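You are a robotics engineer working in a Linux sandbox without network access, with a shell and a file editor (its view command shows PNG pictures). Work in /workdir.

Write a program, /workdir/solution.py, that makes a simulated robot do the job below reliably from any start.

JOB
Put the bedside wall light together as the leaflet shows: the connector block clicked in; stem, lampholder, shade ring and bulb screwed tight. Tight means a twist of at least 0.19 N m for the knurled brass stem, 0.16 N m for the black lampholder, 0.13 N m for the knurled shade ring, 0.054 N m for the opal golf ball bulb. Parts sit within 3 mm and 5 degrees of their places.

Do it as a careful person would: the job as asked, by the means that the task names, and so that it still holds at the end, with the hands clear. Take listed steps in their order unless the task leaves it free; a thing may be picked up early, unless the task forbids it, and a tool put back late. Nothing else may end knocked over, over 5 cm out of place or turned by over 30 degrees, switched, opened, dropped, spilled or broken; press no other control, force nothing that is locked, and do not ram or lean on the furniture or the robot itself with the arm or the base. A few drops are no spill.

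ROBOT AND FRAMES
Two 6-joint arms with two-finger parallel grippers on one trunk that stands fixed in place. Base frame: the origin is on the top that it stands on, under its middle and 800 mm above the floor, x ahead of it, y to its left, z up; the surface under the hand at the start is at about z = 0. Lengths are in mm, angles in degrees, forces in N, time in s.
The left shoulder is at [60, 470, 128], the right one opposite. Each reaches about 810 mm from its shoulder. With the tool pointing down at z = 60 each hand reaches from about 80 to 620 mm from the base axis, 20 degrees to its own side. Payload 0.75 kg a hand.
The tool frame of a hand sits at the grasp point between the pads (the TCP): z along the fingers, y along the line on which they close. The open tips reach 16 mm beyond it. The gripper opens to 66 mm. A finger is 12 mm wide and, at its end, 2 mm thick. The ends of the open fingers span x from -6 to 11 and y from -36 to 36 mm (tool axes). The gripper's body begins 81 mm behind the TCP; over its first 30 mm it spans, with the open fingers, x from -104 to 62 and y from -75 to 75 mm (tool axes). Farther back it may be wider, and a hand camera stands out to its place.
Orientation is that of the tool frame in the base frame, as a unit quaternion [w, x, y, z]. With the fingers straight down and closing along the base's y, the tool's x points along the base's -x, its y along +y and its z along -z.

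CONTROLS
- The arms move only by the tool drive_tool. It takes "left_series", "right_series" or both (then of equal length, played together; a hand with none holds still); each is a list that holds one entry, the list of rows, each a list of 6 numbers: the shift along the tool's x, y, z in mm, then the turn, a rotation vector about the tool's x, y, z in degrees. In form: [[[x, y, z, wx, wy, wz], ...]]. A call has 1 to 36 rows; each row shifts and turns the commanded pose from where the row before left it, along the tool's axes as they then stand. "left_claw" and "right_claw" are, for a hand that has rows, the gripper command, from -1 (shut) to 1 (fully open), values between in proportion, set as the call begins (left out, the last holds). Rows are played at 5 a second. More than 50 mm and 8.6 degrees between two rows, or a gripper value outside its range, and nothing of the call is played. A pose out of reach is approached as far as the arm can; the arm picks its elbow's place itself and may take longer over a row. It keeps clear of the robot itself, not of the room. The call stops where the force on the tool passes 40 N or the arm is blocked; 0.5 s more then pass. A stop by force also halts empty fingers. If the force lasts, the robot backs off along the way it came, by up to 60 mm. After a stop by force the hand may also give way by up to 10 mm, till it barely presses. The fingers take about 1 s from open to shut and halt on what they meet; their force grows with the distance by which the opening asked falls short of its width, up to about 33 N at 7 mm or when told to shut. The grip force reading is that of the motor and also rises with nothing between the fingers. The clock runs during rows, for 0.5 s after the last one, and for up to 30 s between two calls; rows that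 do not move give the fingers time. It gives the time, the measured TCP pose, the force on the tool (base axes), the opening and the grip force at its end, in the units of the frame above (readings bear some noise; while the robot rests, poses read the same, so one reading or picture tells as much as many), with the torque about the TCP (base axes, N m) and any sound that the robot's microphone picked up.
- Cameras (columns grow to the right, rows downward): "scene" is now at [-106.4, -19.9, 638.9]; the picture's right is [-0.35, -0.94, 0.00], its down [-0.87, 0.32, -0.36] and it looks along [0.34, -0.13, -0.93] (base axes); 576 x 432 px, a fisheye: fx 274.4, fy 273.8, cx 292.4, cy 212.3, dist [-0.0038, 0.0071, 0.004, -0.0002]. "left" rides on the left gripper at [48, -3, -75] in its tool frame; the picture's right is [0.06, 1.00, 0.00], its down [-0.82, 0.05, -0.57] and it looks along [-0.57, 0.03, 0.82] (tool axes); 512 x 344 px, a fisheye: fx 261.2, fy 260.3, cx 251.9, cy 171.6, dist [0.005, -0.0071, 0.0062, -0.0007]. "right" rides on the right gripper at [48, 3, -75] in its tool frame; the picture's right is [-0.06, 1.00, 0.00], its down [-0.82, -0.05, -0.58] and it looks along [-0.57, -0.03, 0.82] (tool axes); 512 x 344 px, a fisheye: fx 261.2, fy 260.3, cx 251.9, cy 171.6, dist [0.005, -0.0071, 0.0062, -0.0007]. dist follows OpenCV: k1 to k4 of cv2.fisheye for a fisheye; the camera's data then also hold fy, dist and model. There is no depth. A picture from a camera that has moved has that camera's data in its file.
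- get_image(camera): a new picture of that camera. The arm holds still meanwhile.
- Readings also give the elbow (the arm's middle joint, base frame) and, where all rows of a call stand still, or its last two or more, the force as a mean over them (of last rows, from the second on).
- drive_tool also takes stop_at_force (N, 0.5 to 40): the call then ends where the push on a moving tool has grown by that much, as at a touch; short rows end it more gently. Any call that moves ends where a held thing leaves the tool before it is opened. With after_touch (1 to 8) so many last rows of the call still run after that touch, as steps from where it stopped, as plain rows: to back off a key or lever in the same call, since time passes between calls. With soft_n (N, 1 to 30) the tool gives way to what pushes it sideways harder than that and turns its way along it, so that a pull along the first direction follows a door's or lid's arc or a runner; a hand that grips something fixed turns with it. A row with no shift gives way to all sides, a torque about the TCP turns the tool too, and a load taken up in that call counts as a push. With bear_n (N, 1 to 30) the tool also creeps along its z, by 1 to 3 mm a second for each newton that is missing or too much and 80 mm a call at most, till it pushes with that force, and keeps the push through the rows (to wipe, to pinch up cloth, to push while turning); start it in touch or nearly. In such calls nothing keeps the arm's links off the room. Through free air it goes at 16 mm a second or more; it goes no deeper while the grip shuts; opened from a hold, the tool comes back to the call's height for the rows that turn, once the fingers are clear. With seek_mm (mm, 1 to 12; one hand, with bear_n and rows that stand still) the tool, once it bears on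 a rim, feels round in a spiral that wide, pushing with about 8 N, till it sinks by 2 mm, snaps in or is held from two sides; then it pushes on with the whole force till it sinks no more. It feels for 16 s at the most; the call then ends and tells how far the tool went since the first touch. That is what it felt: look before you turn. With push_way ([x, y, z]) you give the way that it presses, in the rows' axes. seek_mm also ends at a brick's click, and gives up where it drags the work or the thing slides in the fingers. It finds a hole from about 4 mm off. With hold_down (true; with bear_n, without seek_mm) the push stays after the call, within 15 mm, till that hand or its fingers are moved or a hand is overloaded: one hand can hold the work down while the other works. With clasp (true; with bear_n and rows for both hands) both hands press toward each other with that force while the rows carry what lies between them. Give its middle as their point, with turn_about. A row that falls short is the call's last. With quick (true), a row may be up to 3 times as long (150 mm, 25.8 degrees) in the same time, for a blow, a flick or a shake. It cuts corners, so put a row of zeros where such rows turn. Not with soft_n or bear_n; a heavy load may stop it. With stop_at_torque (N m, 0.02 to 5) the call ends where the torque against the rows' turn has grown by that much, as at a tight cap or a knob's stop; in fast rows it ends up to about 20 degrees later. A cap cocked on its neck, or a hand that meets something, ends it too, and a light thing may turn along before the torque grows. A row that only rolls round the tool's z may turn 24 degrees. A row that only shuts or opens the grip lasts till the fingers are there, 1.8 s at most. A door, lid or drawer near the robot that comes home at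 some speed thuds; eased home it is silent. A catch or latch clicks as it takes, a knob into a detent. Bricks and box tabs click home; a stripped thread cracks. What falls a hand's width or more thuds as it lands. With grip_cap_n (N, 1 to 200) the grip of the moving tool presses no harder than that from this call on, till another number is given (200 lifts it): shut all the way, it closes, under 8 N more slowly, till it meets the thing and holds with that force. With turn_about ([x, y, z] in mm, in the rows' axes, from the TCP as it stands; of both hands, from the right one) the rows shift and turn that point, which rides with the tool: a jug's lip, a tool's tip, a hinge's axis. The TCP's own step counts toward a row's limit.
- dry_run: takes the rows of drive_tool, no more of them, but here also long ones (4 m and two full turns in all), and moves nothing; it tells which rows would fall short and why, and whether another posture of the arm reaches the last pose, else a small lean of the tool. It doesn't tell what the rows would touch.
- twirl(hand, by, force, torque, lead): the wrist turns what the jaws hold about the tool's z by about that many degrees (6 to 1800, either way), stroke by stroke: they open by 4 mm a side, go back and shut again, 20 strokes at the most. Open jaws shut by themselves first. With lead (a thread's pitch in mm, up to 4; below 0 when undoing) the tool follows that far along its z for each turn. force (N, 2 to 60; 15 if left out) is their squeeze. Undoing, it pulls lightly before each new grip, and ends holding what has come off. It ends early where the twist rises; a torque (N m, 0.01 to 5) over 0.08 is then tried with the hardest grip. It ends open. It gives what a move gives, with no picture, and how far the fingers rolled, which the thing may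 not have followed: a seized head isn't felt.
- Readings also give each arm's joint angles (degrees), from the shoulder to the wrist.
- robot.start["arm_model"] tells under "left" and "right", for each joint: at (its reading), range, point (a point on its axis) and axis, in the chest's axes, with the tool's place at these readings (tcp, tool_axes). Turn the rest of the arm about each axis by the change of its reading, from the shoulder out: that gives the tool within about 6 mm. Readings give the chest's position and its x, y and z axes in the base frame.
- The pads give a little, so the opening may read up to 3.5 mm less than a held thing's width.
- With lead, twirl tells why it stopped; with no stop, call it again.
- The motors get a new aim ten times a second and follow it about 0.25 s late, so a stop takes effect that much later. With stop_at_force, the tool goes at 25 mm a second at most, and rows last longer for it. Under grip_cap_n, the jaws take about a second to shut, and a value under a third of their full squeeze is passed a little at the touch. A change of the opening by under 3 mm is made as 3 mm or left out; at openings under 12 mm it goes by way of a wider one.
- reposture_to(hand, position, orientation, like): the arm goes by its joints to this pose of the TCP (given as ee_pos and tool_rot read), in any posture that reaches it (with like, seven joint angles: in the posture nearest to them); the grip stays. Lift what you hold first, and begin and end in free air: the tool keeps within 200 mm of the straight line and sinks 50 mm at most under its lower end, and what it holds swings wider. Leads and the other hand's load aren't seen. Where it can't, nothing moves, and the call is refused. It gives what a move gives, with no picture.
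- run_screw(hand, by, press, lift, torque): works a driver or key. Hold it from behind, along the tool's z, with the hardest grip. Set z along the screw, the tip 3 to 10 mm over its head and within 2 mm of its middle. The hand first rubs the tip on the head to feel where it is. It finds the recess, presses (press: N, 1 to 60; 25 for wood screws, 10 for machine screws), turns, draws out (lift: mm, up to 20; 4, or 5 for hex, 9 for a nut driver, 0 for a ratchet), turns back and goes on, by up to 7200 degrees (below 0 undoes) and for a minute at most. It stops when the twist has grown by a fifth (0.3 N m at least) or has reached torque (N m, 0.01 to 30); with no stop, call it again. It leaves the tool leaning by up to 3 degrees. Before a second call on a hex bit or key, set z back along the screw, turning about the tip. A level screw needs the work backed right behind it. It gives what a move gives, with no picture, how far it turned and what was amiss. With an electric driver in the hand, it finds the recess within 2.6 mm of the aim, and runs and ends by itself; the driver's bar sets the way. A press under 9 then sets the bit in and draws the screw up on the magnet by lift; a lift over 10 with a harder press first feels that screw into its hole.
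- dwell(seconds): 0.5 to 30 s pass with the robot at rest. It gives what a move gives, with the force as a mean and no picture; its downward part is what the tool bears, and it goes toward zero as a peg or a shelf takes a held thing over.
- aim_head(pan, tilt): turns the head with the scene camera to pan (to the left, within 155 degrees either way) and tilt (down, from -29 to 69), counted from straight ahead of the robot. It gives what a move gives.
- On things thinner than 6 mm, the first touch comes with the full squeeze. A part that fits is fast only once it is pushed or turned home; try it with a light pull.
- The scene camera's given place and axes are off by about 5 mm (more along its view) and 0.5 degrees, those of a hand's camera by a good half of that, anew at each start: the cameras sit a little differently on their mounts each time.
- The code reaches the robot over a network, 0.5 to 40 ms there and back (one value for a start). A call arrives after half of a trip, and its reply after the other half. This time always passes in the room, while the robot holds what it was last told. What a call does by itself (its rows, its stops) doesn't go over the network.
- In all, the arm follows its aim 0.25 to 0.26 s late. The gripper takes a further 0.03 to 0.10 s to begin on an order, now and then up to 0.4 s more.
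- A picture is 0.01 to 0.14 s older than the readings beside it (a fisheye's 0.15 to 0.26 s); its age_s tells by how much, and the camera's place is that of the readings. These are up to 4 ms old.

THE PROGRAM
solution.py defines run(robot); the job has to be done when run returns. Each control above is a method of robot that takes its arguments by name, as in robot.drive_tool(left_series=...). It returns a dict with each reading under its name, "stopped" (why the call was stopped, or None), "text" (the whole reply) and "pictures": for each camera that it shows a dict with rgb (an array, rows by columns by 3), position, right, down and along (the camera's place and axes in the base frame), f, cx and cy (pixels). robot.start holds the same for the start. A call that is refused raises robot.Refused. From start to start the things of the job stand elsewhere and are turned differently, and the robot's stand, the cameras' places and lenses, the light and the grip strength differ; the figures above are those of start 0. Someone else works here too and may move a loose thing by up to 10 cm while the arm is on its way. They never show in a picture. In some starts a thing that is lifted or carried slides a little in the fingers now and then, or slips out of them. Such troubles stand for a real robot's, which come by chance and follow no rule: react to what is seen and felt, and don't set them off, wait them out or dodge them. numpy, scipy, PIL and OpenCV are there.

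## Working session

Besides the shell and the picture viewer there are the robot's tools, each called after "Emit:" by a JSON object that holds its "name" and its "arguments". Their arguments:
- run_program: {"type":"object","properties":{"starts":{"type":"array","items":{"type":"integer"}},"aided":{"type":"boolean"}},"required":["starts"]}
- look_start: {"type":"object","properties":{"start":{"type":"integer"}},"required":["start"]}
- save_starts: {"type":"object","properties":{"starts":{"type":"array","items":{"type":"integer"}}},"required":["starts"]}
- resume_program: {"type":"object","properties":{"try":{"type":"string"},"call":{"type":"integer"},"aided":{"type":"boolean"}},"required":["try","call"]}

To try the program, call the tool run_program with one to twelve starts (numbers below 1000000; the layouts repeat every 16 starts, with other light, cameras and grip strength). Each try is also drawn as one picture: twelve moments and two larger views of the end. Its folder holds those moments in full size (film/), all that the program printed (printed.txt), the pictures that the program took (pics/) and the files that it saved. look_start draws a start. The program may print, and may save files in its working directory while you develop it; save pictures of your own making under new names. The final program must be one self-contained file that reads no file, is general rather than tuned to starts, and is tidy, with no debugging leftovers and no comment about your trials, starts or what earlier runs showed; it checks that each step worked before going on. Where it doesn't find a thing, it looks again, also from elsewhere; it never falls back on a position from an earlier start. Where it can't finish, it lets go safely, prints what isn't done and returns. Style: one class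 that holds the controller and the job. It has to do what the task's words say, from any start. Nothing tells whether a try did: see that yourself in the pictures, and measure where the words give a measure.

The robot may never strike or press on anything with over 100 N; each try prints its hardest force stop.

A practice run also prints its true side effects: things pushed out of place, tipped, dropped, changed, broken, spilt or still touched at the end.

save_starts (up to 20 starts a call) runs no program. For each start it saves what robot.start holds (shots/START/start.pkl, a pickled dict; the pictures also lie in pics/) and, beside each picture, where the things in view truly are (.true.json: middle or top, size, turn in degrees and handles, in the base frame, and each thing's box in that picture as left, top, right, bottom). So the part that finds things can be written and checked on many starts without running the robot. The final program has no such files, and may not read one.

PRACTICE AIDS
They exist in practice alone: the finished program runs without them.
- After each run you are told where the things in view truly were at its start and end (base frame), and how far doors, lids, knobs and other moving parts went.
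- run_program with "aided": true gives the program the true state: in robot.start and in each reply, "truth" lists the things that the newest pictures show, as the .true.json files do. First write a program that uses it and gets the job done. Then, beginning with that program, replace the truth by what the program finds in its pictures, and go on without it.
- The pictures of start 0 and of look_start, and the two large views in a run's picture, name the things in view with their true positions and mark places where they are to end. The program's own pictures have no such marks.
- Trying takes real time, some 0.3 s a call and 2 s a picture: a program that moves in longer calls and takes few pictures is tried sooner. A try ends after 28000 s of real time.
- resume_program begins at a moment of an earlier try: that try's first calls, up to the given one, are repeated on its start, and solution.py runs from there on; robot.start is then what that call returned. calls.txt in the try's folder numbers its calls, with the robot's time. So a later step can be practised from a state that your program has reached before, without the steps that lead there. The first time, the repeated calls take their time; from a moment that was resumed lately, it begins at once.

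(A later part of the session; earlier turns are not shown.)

View /tmp/m58.png

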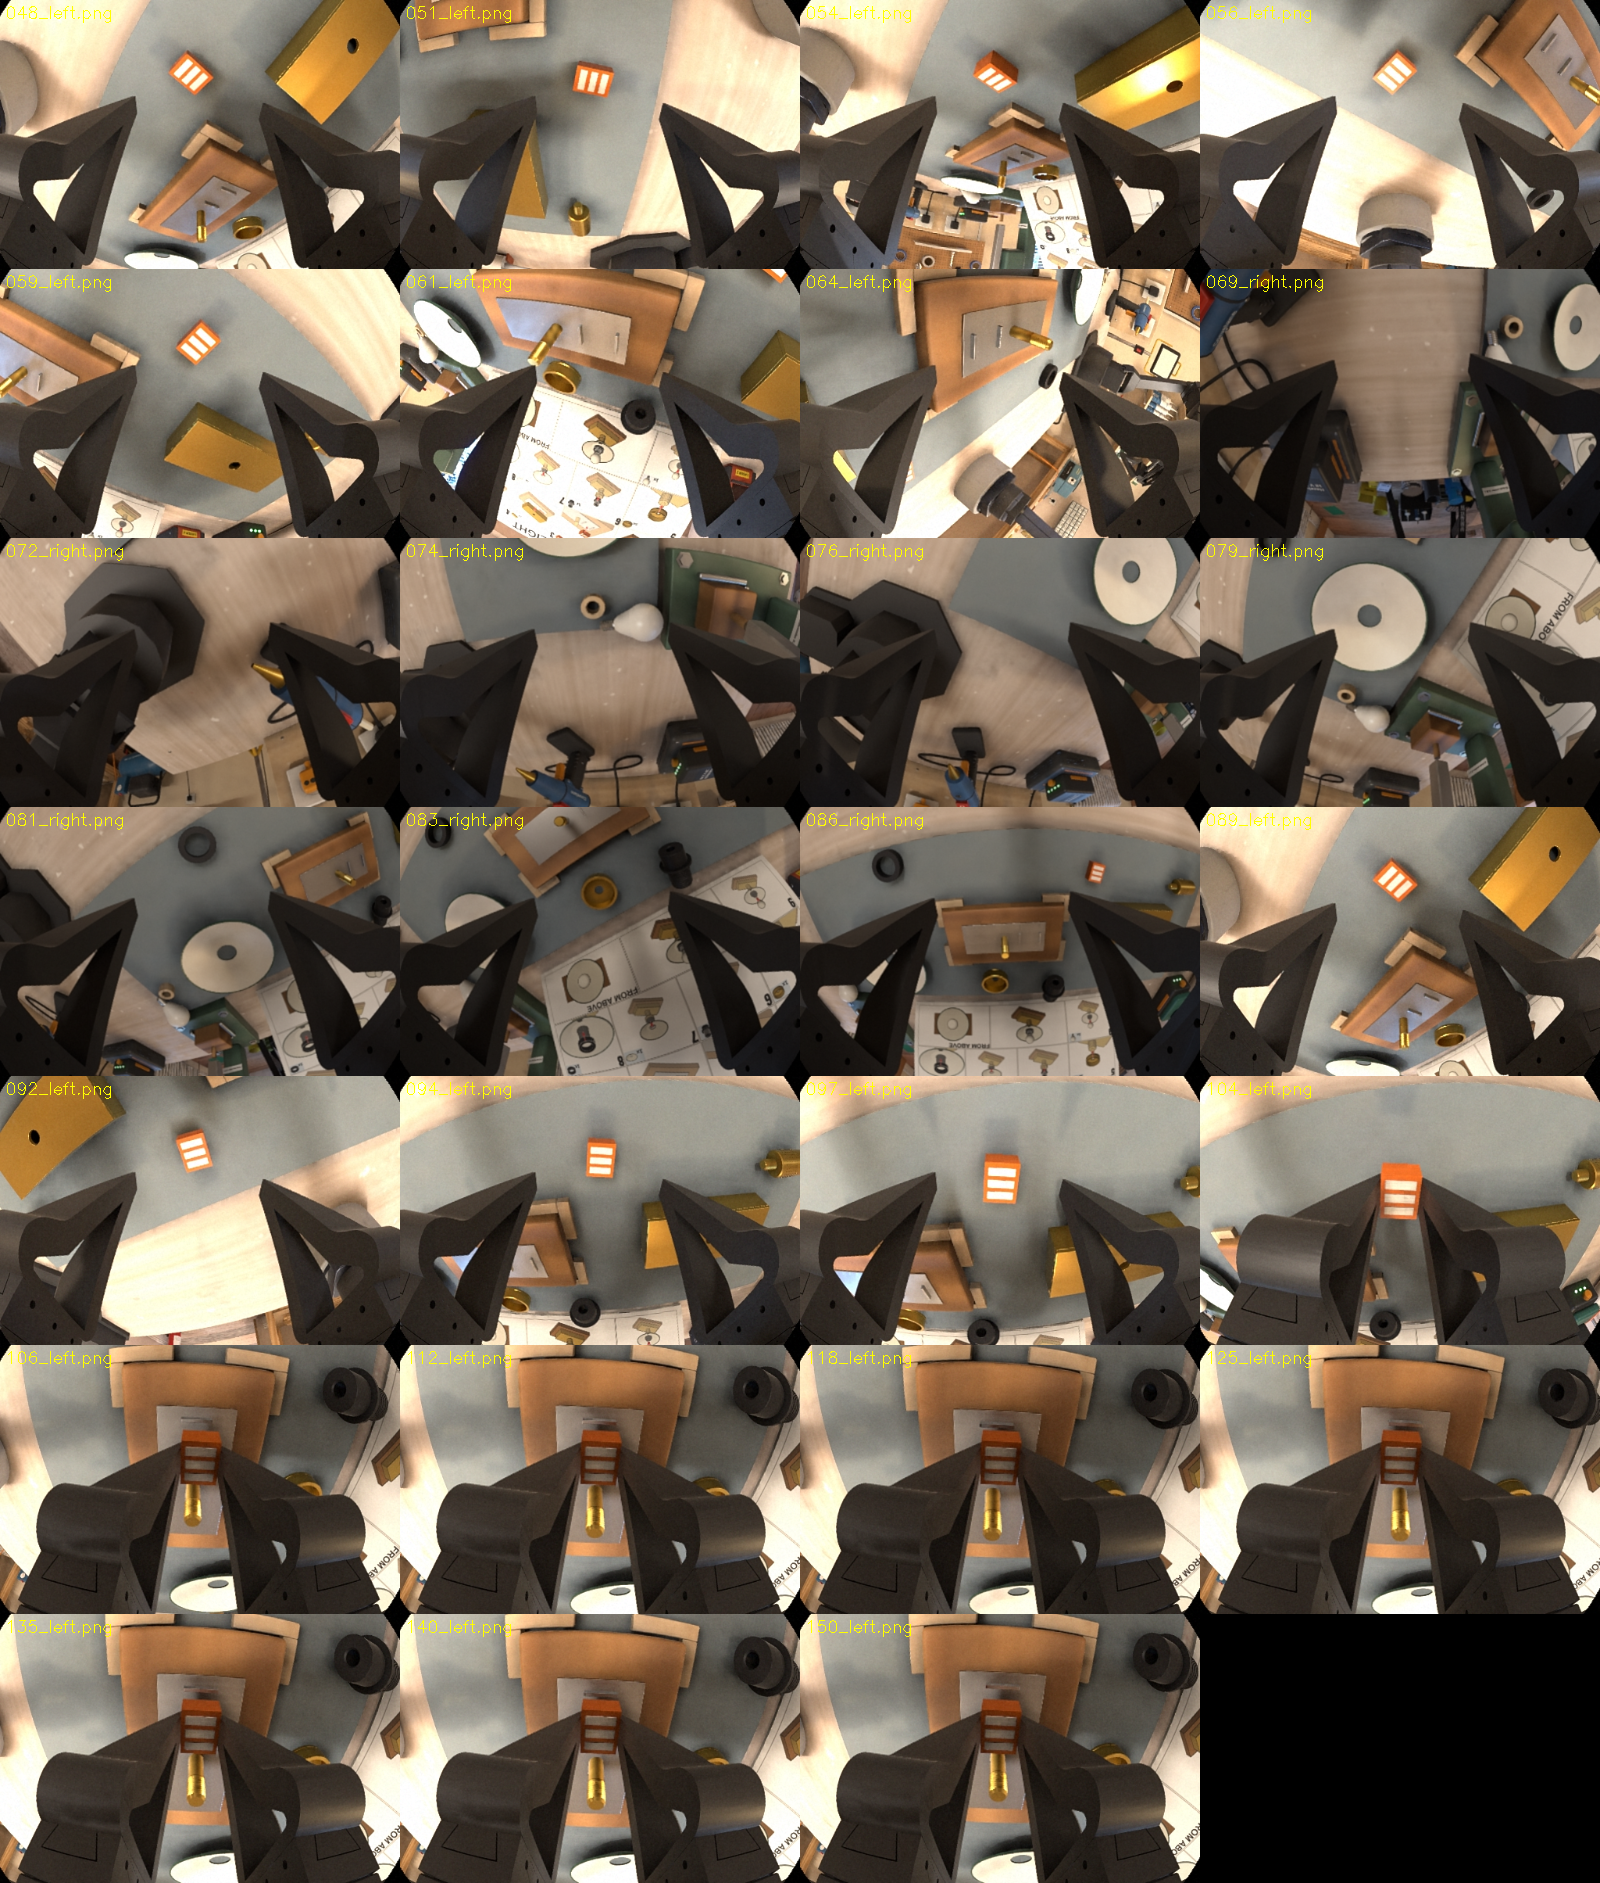

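View /tmp/m57.png

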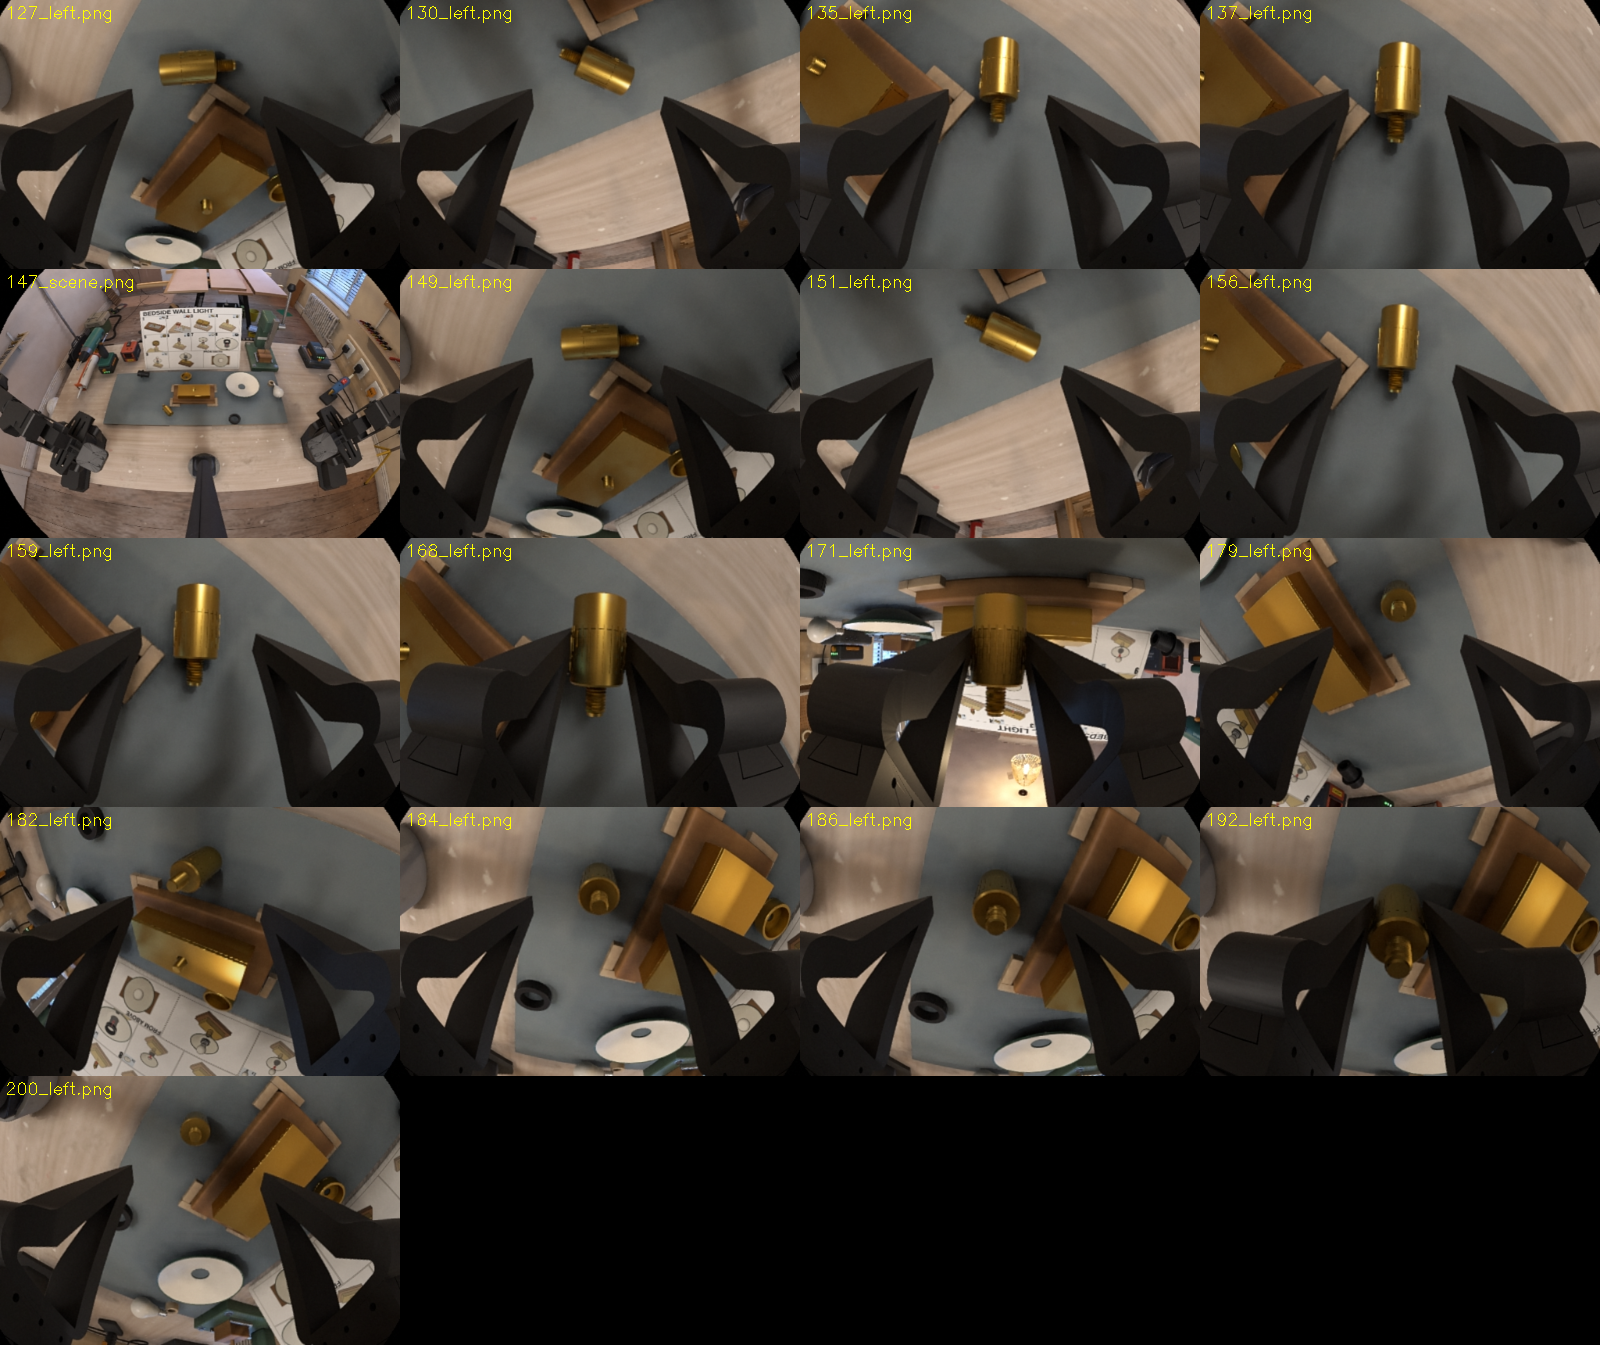

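```bash
cd /workdir && cat dev/devbase.py dev/lib.py; cat dev/l.sh; cat src/e_room.py src/f_sight.py
```

```text
import pickle, time, traceback, base64, zlib, sys
np.set_printoptions(precision=1, suppress=True, linewidth=250, floatmode='fixed')
CHECKPOINT = None
class Spy:
    def __init__(s, robot):
        s.r = robot; s.start = robot.start; s.Refused = robot.Refused; s.calls = []; s.truth = {}; s.fresh = set(); s.see(robot.start); s.base = 0; s.dev = None
    def see(s, r):
        t = r.get('truth') or []
        t = t['things'] if isinstance(t, dict) else t
        if t and r.get('pictures'): s.fresh = {x['name'] for x in t}
        for x in t: s.truth[x['name']] = x
    def __getattr__(s, name):
        def call(**k):
            try: r = getattr(s.r, name)(**k)
            except s.Refused as e:
                s.dev.say('REFUSED', name, e); s.calls.append((name, k, {'refused': str(e)})); raise
            s.see(r)
            if name == 'get_image': s.last = r['pictures'][k['camera']]
            s.calls.append((name, k, {a: b for a, b in r.items() if a not in ('pictures', 'truth')}))
            if r.get('stopped') or r.get('heard'): s.dev.say('!!', r.get('stopped'), '|', r.get('heard'))
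            return r
        return call
    def true(s, word):
        return ([v for k, v in s.truth.items() if k.endswith(word)] + [None])[0]
WORD = {'brass cover': 'cover', 'lampholder': 'black lampholder', 'shade ring': 'ring', 'shade': 'dish shade'}
def brief(v):
    if isinstance(v, np.ndarray) and v.shape == (4, 4): return '<%s t%.1f h%.0f>' % (v[:3, 3], tilt_of(v), heading(v[:3, 2] if 10 < tilt_of(v) < 170 else v[:3, 0]))
    if isinstance(v, Record):
        if hasattr(v, 'side'): return v.hand
        if hasattr(v, 'name'): return v.name
        if hasattr(v, 'share'): return 'fit(%.2f of %d x%s%s)' % (v.share, v.count, v.x[:6], ' score %.2f' % v.score if hasattr(v, 'score') else '')
        if hasattr(v, 'final'): return 'move(%s %s tilt %d w %d final %s %s -> %s)' % (v.part.name, v.arm.hand, 180 - tilt_of(v.hold.tool), v.hold.width, v.final, brief(v.start), brief(v.end))
        return 'rec'
    if isinstance(v, (float, np.floating)): return '%.1f' % v
    if isinstance(v, (tuple, list)): return '(' + ','.join(brief(x) for x in v[:4]) + ')'
    return str(v)[:80]
LOGGED = 'make_room find_bench learn_arms track_lamp survey locate find measure_held watch choose_move confirm pick carry hover lower release withdraw put_down insert press click_in stroke tighten regrip reach_thread screw install inspect recover fit park shut'.split()
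LOGGED += [n for n in 'finish examine'.split() if hasattr(Fitter, n)]
class Dev(Fitter):
    def __init__(s, robot):
        s.spy = Spy(robot); s.spy.dev = s; s.pics = []; s.out = open('log.txt', 'w'); s.depth = 0; s.marks = {}; s.t0 = time.process_time()
        if CHECKPOINT:
            c = pickle.loads(zlib.decompress(base64.b64decode(CHECKPOINT))); now = robot.start; s.spy.start = c['start']; Fitter.__init__(s, s.spy); s.spy.base = c['n']; s.spy.truth = dict(c['truth'], **s.spy.truth)
            for a, d in zip(s.arms, c['arms']): vars(a).update(d); a.held = a.held and [p for p in s.parts if p.name == a.held][0]
            for p, d in zip(s.parts, c['parts']): vars(p).update(d)
            s.parts[0].seat[1, 3] = c['clip']; s.scenery = KEEP_OUT + [(BENCH + FIXTURES, np.eye(4))]; s.landmarks = ([BENCH[1:]] + [p.landmarks for p in s.parts if p.fitted])[-1]; [vars(p).update(pose=p.seat) for p in s.parts if p.fitted and p.thread]; s.note(now); s.resumed = True
        else: Fitter.__init__(s, s.spy); s.resumed = False
        for name in LOGGED:
            if hasattr(s, name): setattr(s, name, s.wrap(name, getattr(s, name)))
    def n(s): return s.spy.base + len(s.spy.calls)
    def note(s, reply):
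        Fitter.note(s, reply)
        for arm in s.arms:
            arm.force = np.array(reply[arm.hand + '_wrist_force']); arm.twist = -np.dot(reply[arm.hand + '_moment'], read_pose(reply, arm.hand)[:3, 2])
    fails = 5
    def recover(s, move):
        s.fails -= 1; Fitter.recover(s, move)
        if s.fails <= 0: s.mark('stop'); raise RuntimeError('dev: too many setbacks')
    def say(s, *a): print('%4d %4.0f' % (s.n(), s.reply['time']), ' ' * s.depth + ' '.join(str(x) for x in a), file=s.out, flush=True)
    def mark(s, tag):
        start = dict(s.spy.start); start['pictures'] = {k: dict(v, rgb=v['rgb'][:8, :8]) for k, v in start['pictures'].items()}
        s.marks[s.n()] = dict(tag=tag, n=s.n(), start=start, truth=dict(s.spy.truth), clip=s.parts[0].seat[1, 3],
                              arms=[dict(vars(a), held=a.held and a.held.name) for a in s.arms], parts=[{k: getattr(p, k) for k in ('pose', 'leads', 'fitted', 'secured')} for p in s.parts])
        s.marks[s.n()] = pickle.loads(pickle.dumps(s.marks[s.n()])); s.say('== MARK', tag)
    def wrap(s, name, f):
        def g(*a, **k):
            if name == 'park' and a[0].parked: return f(*a, **k)
            if name in ('find', 'inspect'): s.mark(name + ' ' + a[0].name)
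            big = name in ('find_bench learn_arms locate find pick put_down insert click_in screw install inspect recover fit reach_thread track_lamp'.split())
            if big: s.say('>', name, *[brief(x) for x in a])
            s.depth += 1; t = time.process_time()
            try: r = f(*a, **k)
            except RuntimeError as e:
                s.depth -= 1
                if not hasattr(e, 'told'): e.told = 1; s.say('XX', name, e, *[s.state(x) for x in a if hasattr(x, 'side')])
                raise
            s.depth -= 1; extra = [s.state(x) for x in a if hasattr(x, 'side')] if name not in ('park', 'track_lamp') else []
            if name in ('locate', 'inspect', 'confirm', 'regrip'): extra += [s.versus(x) for x in a if hasattr(x, 'name')]
            if name in ('measure_held', 'watch'): extra = [brief(fit_held.last), s.versus(a[0].held), 'grip', brief(a[0].grip)]; fit_held.last = None
            if name == 'survey': extra = ['\n' + ' ' * 14 + s.versus(p) + ' leads %d' % len(p.leads or ()) for p in s.parts if not p.fitted]
            if name == 'learn_arms': extra = ['\n   %s %d %s' % (x.hand, len(x.sightings), x.faults) for x in s.arms] + ['clip', s.parts[0].seat[1, 3]]
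            if name == 'find_bench': extra = [brief(inv(s.arms[0].base))]
            t = time.process_time() - t
            s.say('<' if big else '-', name, '' if r is None else brief(r), *extra, 'cpu %.0f' % t if t > 3 else ''); return r
        return g
    def bench(s):
        t = s.spy.true('pattress')
        return t and shift(*t['centre'][:2]) @ turn(z=wrap(t['yaw'] + 90, 180))
    def true(s, part):
        t = s.spy.true(WORD.get(part.name, part.name))
        return t and s.bench() is not None and (apply(inv(s.bench()), t['centre']), t['yaw'], t['tilt'], t['name'] in s.spy.fresh)
    def versus(s, part):
        t = s.true(part)
        if part.pose is None: return '%s: unknown; true %s' % (part.name, t and t[0])
        m = apply(part.pose, part.middle); text = '%s: mine %s t%.1f' % (part.name, m, tilt_of(part.pose))
        return text + (' ERR%s %s t%d y%d' % ('' if t[3] else '(stale)', m - t[0], t[2], t[1]) if t else '')
    def state(s, arm):
        T = s.tool(arm); extra = ''
        if arm.held: H = T @ arm.grip; extra = ' foot %s t%.1f' % (H[:3, 3], tilt_of(H))
        return '[%s %s t%.0f r%.0f%s o%.1f F%s tw%.2f]' % (arm.hand[0], T[:3, 3], 180 - tilt_of(T), arm.sense * arm.q[5], extra, arm.opening, arm.force, arm.twist)
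    def keep(s, p, arm):
        s.pics.append(Record(png=cv2.imencode('.png', s.spy.last['rgb'])[1], data={k: v for k, v in s.spy.last.items() if k != 'rgb'}, n=s.n(), hand=arm.hand if arm else 'scene', pose=p.pose,
                             hidden=cv2.imencode('.png', p.hidden)[1], poses={x.name: x.pose for x in s.parts}, truth=dict(s.spy.truth), fresh=set(s.spy.fresh), fitted=[x.name for x in s.parts if x.fitted],
                             **(dict(q=p.q, opening=arm.opening, mount=true_mount(arm), held=arm.held and arm.held.name, grip=arm.grip, sighted=arm.sighted, sightings=len(arm.sightings)) if arm else {})))
    def snap(s, arm):
        k = len(arm.sightings); p = Fitter.snap(s, arm); s.keep(p, arm)
        s.say('. snap', arm.hand, p.pose[:3, 3], 'SIGHT' if len(arm.sightings) > k else '', 'sd', np.round(np.sqrt(np.diag(arm.doubt)[12:14]), 1), arm.faults[12:14], arm.sighted); return p
    def fit_part(s, part, pictures, T, spread, *a):
        f = Fitter.fit_part(s, part, pictures, T, spread, *a)
        if spread[0] <= 2: s.say('  fit', part.name, brief(T), '->', brief(f.pose), '%.2f of %d' % (f.share, f.count))
        return f
    def roll(s, arm, angle, pace, **k):
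        r = Fitter.roll(s, arm, angle, pace, **k)
        if pace < 5: s.say('  roll to %.1f at %.1f tw %.2f' % (angle, arm.sense * arm.q[5], arm.twist))
        return r
    def send(s, arm, *a, **k):
        r = Fitter.send(s, arm, *a, **k)
        if sys._getframe(1).f_code.co_name == 'press': s.say('  push', s.state(arm))
        return r
    def overview(s):
        p = Fitter.overview(s); s.keep(p, None); return p
    def save(s): pickle.dump(dict(pics=s.pics, calls=s.spy.calls, marks=s.marks, base=s.spy.base), open('log.pkl', 'wb'))
    def find_bench(s):
        if not s.resumed: Fitter.find_bench(s)
    def learn_arms(s):
        if not s.resumed: Fitter.learn_arms(s)
    def survey(s):
        if s.resumed and not s.spy.calls and not s.marks: return
        Fitter.survey(s)
    def fit(s, part):
        if part.fitted: return
        if s.parts.index(part) >= s.upto: s.mark('stop'); raise RuntimeError('dev stop')
        Fitter.fit(s, part); s.save()
    upto = 99
_fit_held = fit_held
def fit_held(*a):
    fit_held.last = _fit_held(*a); return fit_held.last
fit_held.last = None
def run(robot):
    d = Dev(robot)
    try: main(d)
    except Exception: d.say(traceback.format_exc()); print(traceback.format_exc()[-600:])
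    d.say('cpu', time.process_time() - d.t0); d.save()
def main(d): d.work()
import sys, pickle, glob, json, time
sys.path.insert(0,'/workdir/dev')
open('/tmp/all.py','w').write(''.join(open(f).read() for f in sorted(glob.glob('/workdir/src/[a-y]_*.py'))))
exec(compile(open('/tmp/all.py').read(),'/tmp/all.py','exec'))
from view import *
np.set_printoptions(precision=2,suppress=True,linewidth=170)
def draw(im,pic,solids,T,s,others=(),col=(255,0,255),r=.8):
    e=visible_edges(pic,solids,T,others)
    if len(e): dots(im,project(pic,apply(T,e[:,:3])),s,col,r)
def qmat(q): return Rotation.from_quat([q[1],q[2],q[3],q[0]]).as_matrix()
def fit_dims(make,d,items,iters=6,spread=(10,10,10,4,4,4),reach=3,prior=3.,verbose=True,basis=None):
    """items: list of [pic,T,others]; T is refined in place within spread. make(d)->solids"""
    d=np.array(d,float); d0=d.copy(); n=len(d); spread=np.array(spread,float)
    for it in range(iters):
        S=make(d); H=np.eye(n)/prior**2; g=(d0-d)/prior**2; sh=[]
        Sd=[make(d+1e-3*k) for k in np.eye(n)]
        for item in items:
            pic,T,oth=item
            f=fit_edges([(pic,S,lambda x:T@twist(x),oth)],spread,reaches=(reach,2)); T=item[1]=T@twist(f.x); sh.append(f.share)
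            eye=inv(T)[:3,3]; e=np.vstack([s.edges(eye) for s in S]); P=apply(T,e[:,:3])
            ok=shown(pic,project(pic,P))&in_sight(P,[(S,T)]+list(oth))
            E=[np.vstack([s.edges(eye) for s in SS]) for SS in Sd]
            if any(len(x)!=len(e) for x in E) or ok.sum()<8: continue
            e=e[ok]; at,nn=marks(pic,move_edges(T,e)); o,c=find_edges(pic,at,nn,e[:,9:],reach)
            A=np.array([np.sum((project(pic,apply(T,x[ok,:3]))-at)*nn,1)*1e3 for x in E]+[np.sum((project(pic,apply(T@twist(x),e[:,:3]))-at)*nn,1)*100 for x in .01*np.eye(6)]).T
            w=c/(1+(o/(reach/2))**2)**2*(np.abs(A).max(1)<30); M=A.T@(A*w[:,None]); v=A.T@(w*o); K=M[:n,n:]@np.linalg.inv(M[n:,n:]+np.diag(spread**-2))
            H+=M[:n,:n]-K@M[n:,:n]; g+=v[:n]-K@v[n:]
        d=d+np.linalg.solve(H,g)
    if verbose: print(d,'sd',np.sqrt(np.diag(np.linalg.inv(H))),'share',np.mean(sh).round(2),np.min(sh).round(2))
    return d
def crop(pic,centre,half,n=300,gamma=.7,draws=()):
    """upright pinhole crop about a bench point"""
    c=apply(inv(pic.pose),centre); z=unit(c); x=unit(np.cross(z,pic.pose[2,:3]+1e-3*np.array([0,1,0]))); y=np.cross(z,x); g=np.linspace(-half,half,n); u,v=np.meshgrid(g,g)
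    im=(255*(cv2.remap(pic.rgb,project(pic,c+u[...,None]*x+v[...,None]*y).astype(np.float32),None,cv2.INTER_CUBIC).clip(0,255)/255)**gamma).astype(np.uint8)
    for S,T,*oth in draws:
        T=inv(pic.pose)@T; P=apply(T,visible_edges(pic,S,T,*oth)[:,:3]); P=P*(np.linalg.norm(c)/(P@z))[:,None]
        dots(im,(np.c_[P@x,P@y]/half+1)*(n-1)/2,1,(255,0,255),.9)
    return im
def fit_shape(make,d,groups,iters=8,reach=3,prior=2.,spread=(5,5,5,4,4,4)):
    """groups: [T_bench, pictures]; shared dims d"""
    d=np.array(d,float)+.013; d0=d.copy(); n=len(d); spread=np.array(spread,float)
    for it in range(iters):
        S=make(d); H=np.eye(n)/prior**2; g=(d0-d)/prior**2; sh=[]; Sd=[make(d+1e-3*k) for k in np.eye(n)]
        for item in groups:
            T0=item[0]
            f=fit_edges([(p,S,lambda x,p=p:inv(p.pose)@T0@twist(x),()) for p in item[1]],spread,reaches=(reach,2) if it else (8,6,4,3)); item[0]=T0@twist(f.x); sh.append(f.share)
            M=np.zeros((n+6,n+6)); v=np.zeros(n+6)
            for pic in item[1]:
                T=inv(pic.pose)@item[0]; eye=inv(T)[:3,3]; e=np.vstack([s.edges(eye) for s in S]); P=apply(T,e[:,:3])
                ok=shown(pic,project(pic,P))&in_sight(P,[(S,T)]); E=[np.vstack([s.edges(eye) for s in SS]) for SS in Sd]
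                if any(len(x)!=len(e) for x in E) or ok.sum()<8: continue
                e=e[ok]; at,nn=marks(pic,move_edges(T,e)); o,c=find_edges(pic,at,nn,e[:,9:],reach)
                A=np.array([np.sum((project(pic,apply(T,x[ok,:3]))-at)*nn,1)*1e3 for x in E]+[np.sum((project(pic,apply(T@twist(x),e[:,:3]))-at)*nn,1)*100 for x in .01*np.eye(6)]).T
                w=c/(1+(o/(reach/2))**2)**2*(np.abs(A).max(1)<30); M+=A.T@(A*w[:,None]); v+=A.T@(w*o)
            K=M[:n,n:]@np.linalg.inv(M[n:,n:]+np.diag(spread**-2)); H+=M[:n,:n]-K@M[n:,:n]; g+=v[:n]-K@v[n:]
        d=d+np.linalg.solve(H,g)
    print(d,'sd',np.sqrt(np.diag(np.linalg.inv(H))),'share',np.round(sh,2))
    for T,_ in groups: print('   at',T[:3,3],'tilt %.1f'%angle_between(T[:3,2],UP),'head %.0f'%heading(T[:3,2]))
    return d
from PIL import Image
def load_run(run):
    D=pickle.load(open(f'/workdir/runs/{run}/log.pkl','rb'))
    for r in D['pics']:
        b=f'/workdir/runs/{run}/pics/{r.n:03d}_{r.hand}'; r.file=b
    return D
def load_pic(r):
    if hasattr(r,'png'): d=dict(r.data); d['rgb']=cv2.imdecode(r.png,1)
    else: d=json.load(open(r.file+'.json')); d['rgb']=np.array(Image.open(r.file+'.png').convert('RGB'))
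    p=develop(d); p.pose=r.pose
    if r.hand!='scene': p.q=r.q; hide_fingers(p,r.mount,r.opening)
    return p
PARTS={p.name:p for p in make_parts()}
def overlay(r,names=None,s=1.5,gamma=.6):
    p=load_pic(r); im=up((255*(p.rgb/255)**gamma).astype(np.uint8),s)
    for n,T in r.poses.items():
        if T is not None and (names is None or n in names): draw(im,p,PARTS[n].solids,inv(p.pose)@T,s)
    cv2.drawContours(im,[(c*s).astype(np.int32) for c in cv2.findContours(p.hidden,1,1)[0]],-1,(0,255,0),1)
    im=np.ascontiguousarray(im[::-1,::-1]) if r.hand!='scene' else im; cv2.putText(im,str(r.n),(5,20),0,.6,(255,255,0),2); return im
def load_run(run): return pickle.load(open(glob.glob(f'/workdir/runs/{run}*/log.pkl')[0],'rb'))
def load_pic(r):
    d=dict(r.data); d['rgb']=cv2.imdecode(r.png,1); p=develop(d); p.pose=r.pose
    if r.hand!='scene': p.q=r.q
    if hasattr(r,'hidden'): p.hidden=cv2.imdecode(r.hidden,0)
    elif r.hand!='scene': hide_fingers(p,r.mount,r.opening)
    return p
def offline(D,n):
    c=D['marks'][n]; s=Fitter(Record(start=c['start'],Refused=KeyError))
    for a,d in zip(s.arms,c['arms']): vars(a).update(d); a.held=a.held and [p for p in s.parts if p.name==a.held][0]
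    for p,d in zip(s.parts,c['parts']): vars(p).update(d)
    s.parts[0].seat[1,3]=c['clip']; s.scenery=KEEP_OUT+[(BENCH+FIXTURES,np.eye(4))]; s.landmarks=([BENCH[1:]]+[p.landmarks for p in s.parts if p.fitted])[-1]; return s
def pic_at(D,n): return [r for r in D['pics'] if r.n==n][0]
def state(D,n):
    """the Fitter as it was after call n"""
    s=offline(D,max(m for m in D['marks'] if m<=n)); s.note([c[2] for c in D['calls'][:n-D['base']] if 'time' in c[2]][-1])
    r=[p for p in D['pics'] if p.n<=n][-1]
    for p in s.parts: p.pose=r.poses[p.name]; p.fitted=p.name in r.fitted
    for a in s.arms:
        mine=[p for p in D['pics'] if p.n<=n and p.hand==a.hand]; a.command=a.q.copy(); a.parked=abs(a.q-a.home).max()<4
        a.held=mine and mine[-1].held and [p for p in s.parts if p.name==mine[-1].held][0] or None
        if a.held: a.grip=mine[-1].grip
    return s
#!/bin/bash
# l.sh RUN FROM TO : log lines between call numbers, without the noise
awk -v a=${2:-0} -v b=${3:-99999} '$1+0>=a && $1+0<=b && $1 ~ /^[0-9]+$/' /workdir/runs/$1*/log.txt | grep -v -E "${X:-snap|- park|track_lamp|> (pick|install|find|locate|insert)|< (find|pick|install|insert|put_down|screw|fit)|- (withdraw|survey|release)}" | sed -E 's/ +/ /g; s/\[ /[/g' | cut -c1-${W:-190}


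# -------------------------------------------------------------------- room

# Sections of a finger: z, its span in x, and its span in y beyond half the opening.
FINGER = np.array([[17, -1.5, 9, 0, 2], [-20, -16, 17, 3, 16], [-50, -27, 27, 5, 26], [-62, -29, 29, 6, 26],
                   [-72, -25, 25, 6, 26], [-80, -17, 17, 6, 26], [-95, -17, 17, 6, 26]])


def finger_points(opening, levels, across=3, through=2):
    """Points of both fingers in the tool's frame, by side and level."""
    sections = np.array([np.interp(-np.array(levels), -FINGER[:, 0], column) for column in FINGER.T]).T
    return np.array([[[(x, side * (opening / 2 + y), z) for x in np.linspace(x0, x1, across)
                       for y in np.linspace(y0, y1, through)] for z, x0, x1, y0, y1 in sections] for side in (-1, 1)])


# Balls (x, y, z, radius) round the gripper's rail, its cameras and the wrist.
HAND = np.array([(x, y, z, 5) for x in (-24, 0, 24) for y in np.linspace(-70, 70, 9) for z in (-86, -106)]
                + [(48, 0, -84, 14), (-50, 0, -132, 15), (-92, 0, -120, 26), (-82, 0, -138, 26),
                   (0, 0, -125, 32), (0, 0, -165, 34), (0, 0, -200, 38)])


def hand_balls(opening):
    fingers = finger_points(opening, (16.5, 10, 3, -5, -14, -24, -36, -50, -62, -74)).reshape(-1, 3)
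    return np.vstack([np.c_[fingers, np.zeros(len(fingers))], HAND])


def move_balls(T, balls):
    return np.c_[apply(T, balls[:, :3]), balls[:, 3]]


def arm_balls(arm, q, hand):
    """Balls round the whole arm, in the bench's frame; hand holds those that ride with the tool."""
    tool, elbow, wrist = forward(arm, q + joint_faults(arm, q, arm.faults))
    links = np.vstack([np.linspace(wrist, elbow, 7)[1:], np.linspace(elbow, arm.shoulder, 5)[1:]])
    return move_balls(true_base(arm, arm.faults), np.vstack([move_balls(tool, hand), np.c_[links, [38] * 10]]))


def gaps(balls, bodies, enough):
    """Each ball's distance from the nearest of the bodies, or enough where it is more."""
    least = np.full(len(balls), float(enough))
    for solids, T in bodies:
        local = apply(inv(T), balls[:, :3])
        for solid in solids:
            near = np.linalg.norm(local - solid.middle, axis=1) - balls[:, 3] < solid.radius + least
            if near.any():
                least[near] = np.minimum(least[near], solid.distance(local[near]) - balls[near, 3])
    return least


def gap(balls, bodies, enough=40.):
    return gaps(balls, bodies, enough).min()


def cluster(balls):
    """A solid that is made of balls."""
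    middle = balls[:, :3].mean(0)
    return Record(middle=middle, radius=np.max(np.linalg.norm(balls[:, :3] - middle, axis=1) + balls[:, 3]),
                  distance=lambda p: np.min(cdist(p, balls[:, :3]) - balls[:, 3], 1))


def bulk(arm, q, sinks=(0,)):
    """The space that an arm claims in a posture, at each of these depths under it."""
    balls = arm_balls(arm, q, hand_balls(arm.opening)) * (1, 1, 1, 1.3)
    return [cluster(np.vstack([balls - (0, 0, sink, 0) for sink in sinks]))], np.eye(4)


# The space round the kit's board that the arms keep out of: the tools beyond the board's
# far side and ends, the nose of the drill among them, the leaflet that leans there, and the table.
TOOLS = [([box((148, -385, 0), (400, -255, 32)), box((180, -365, 0), (400, -275, 420)),
           box((150, 240, 0), (400, 700, 260)), box((130, 380, 0), (400, 700, 110)),
           box((-180, 470, 0), (160, 700, 75)), box((-120, -760, 0), (400, -570, 190))], np.eye(4)),
         ([lathed([(0, 2), (11, 2), (11, 48), (23, 55), (23, 95), (31, 110), (31, 160), (0, 160)])],
          shift(0, 420, 208) @ turn(y=90)),
         ([box((-38, -90, 0), (38, 90, 165))], shift(-24, -586) @ turn(z=30)),
         ([box((0, -250, 0), (200, 250, 340))], shift(140) @ turn(y=36))]
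KEEP_OUT = TOOLS + [([box((-900, -900, -60), (900, 900, 0))], np.eye(4))]
MAST = [lathed([(0, 0), (50, 0), (50, 58), (42, 62), (42, 700), (0, 700)])]

# How far a hand stays back before a grasp, how much wider than a part it opens, and how high it lifts one.
BACK, GAPE, LIFT = 45., 16., 30.

# The offsets at which a part is tried in turn till it goes in.
PECKS = [(0, 0), (0, 0)] + [(r * np.cos(a), r * np.sin(a)) for r, count in ((1.2, 5), (2.4, 7))
                            for a in np.arange(count) * 4 * np.pi / count]

# A stroke of the wrist, in degrees.
STROKE = 330.

# The point of the tool about which a held part swings, and ways in which it may have slid: a little, or far.
PINCH = np.array([2., 0., 10.])
SLIDES = np.array([(x, 0, z, 0, turned, 0) for x, z, turned in ((0, 0, 0), (0, 5, 0), (0, 10, 0), (4, 0, 0), (-4, 0, 0),
                                                                (8, 2, 0), (-8, 2, 0), (0, 0, 10), (0, 0, -10))], float)
FAR_SLIDES = np.array([(0, 0, z, 0, 0, 0) for z in (15, 20)], float)

# How far a loose part may be from a first guess of its pose, in mm and degrees.
LOOSELY = (5, 5, 5, 7, 7, 10)


# ------------------------------------------------------------ hand cameras

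SCATTER = np.array([.25, .25, .25, .07, .07, .07])


def hide_fingers(picture, mount, opening, border=7):
    points = finger_points(opening, np.arange(16, -90, -6.), 2, 4)
    hidden = np.zeros_like(picture.hidden)
    for finger in np.rint(project(picture, apply(inv(mount), points))).astype(np.int32):
        for a, b in zip(finger, finger[1:]):
            cv2.fillConvexPoly(hidden, cv2.convexHull(np.vstack([a, b])), 1)
    picture.hidden |= cv2.dilate(hidden, cv2.getStructuringElement(cv2.MORPH_ELLIPSE, (2 * border + 1,) * 2))


def hide_balls(picture, balls):
    centres = apply(inv(picture.pose), balls[:, :3])
    radii = picture.focal[0] * (1.3 * balls[:, 3] + 12) / np.linalg.norm(centres, axis=1)
    for (u, v), radius in zip(project(picture, centres), radii):
        cv2.circle(picture.hidden, (int(u), int(v)), int(radius), 1, -1)


def spot_camera(arm, picture, solids, others, doubt):
    """Fits the place of a hand's camera to the lamp in its picture, as far as the doubt allows; or gives None."""
    camera, slopes = camera_slopes(arm, picture.q)
    root = np.linalg.cholesky(4 * slopes @ doubt @ slopes.T + np.diag(5.4 * SCATTER) ** 2)

    def sight(x):
        view = inv(camera @ twist(root @ x))
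        return picture, solids, lambda x: inv(camera @ twist(root @ x)), [(body, view @ T) for body, T in others]

    starts, reaches, distance = [np.zeros(6)], (3, 2, 2), np.linalg.norm(camera[:3, 3] - PLATE_TOP * UP)
    edges = visible_edges(picture, solids, inv(camera), sight(starts[0])[3])
    if len(edges) < 35 or distance > 330:
        return None
    if unsureness(arm, picture.q, doubt) * picture.focal[0] / distance > 1.8:
        trials, reaches = np.random.default_rng(0).normal(size=(2500, 6)) * .6, (6, 4, 3, 2, 2)
        trials[len(trials) // 2] = 0
        scores = edge_scores(picture, edges, np.array([inv(camera @ twist(root @ x)) for x in trials]), 2.5)
        starts = trials[np.argsort(-scores)[:3]]
    fit = max((fit_edges([sight(x)], np.ones(6), reaches, x) for x in starts), key=lambda f: f.merit)
    fit.camera = camera @ twist(root @ fit.x)
    fit.weight = np.linalg.inv(root).T @ firm_evidence(fit.slopes) @ np.linalg.inv(root)
    fit.good = fit.share > .5 and fit.support > 25 and fit.x @ fit.x < 9
    return fit


def sight_lamp(arm, picture, solids, others):
    """Tells where a hand's picture was taken from, and learns the arm's faults from it."""
    fit = spot_camera(arm, picture, solids, others, arm.doubt)
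    if fit and not arm.sighted:
        far = spot_camera(arm, picture, solids, others, arm.doubt + shove(6))
        apart = np.linalg.norm(apply(far.camera @ inv(fit.camera), PLATE_TOP * UP)[:2])
        if far.good and apart > 5 and far.merit > 1.1 * fit.merit + 6:
            loosen(arm, 6)
            fit = far
    miss = np.zeros(6)
    if fit and fit.good:
        arm.sightings.append(Record(q=picture.q, camera=fit.camera, weight=blurred(fit.weight, SCATTER)))
        calibrate(arm)
        arm.sighted = arm.sighted or unsureness(arm, picture.q, arm.doubt) < .55
        miss = untwist(inv(camera_slopes(arm, picture.q)[0]) @ fit.camera)
        miss = np.linalg.solve(np.diag(SCATTER ** -2) + fit.weight, fit.weight @ miss)
    picture.pose = true_tool(arm, picture.q) @ true_mount(arm) @ twist(miss)
```

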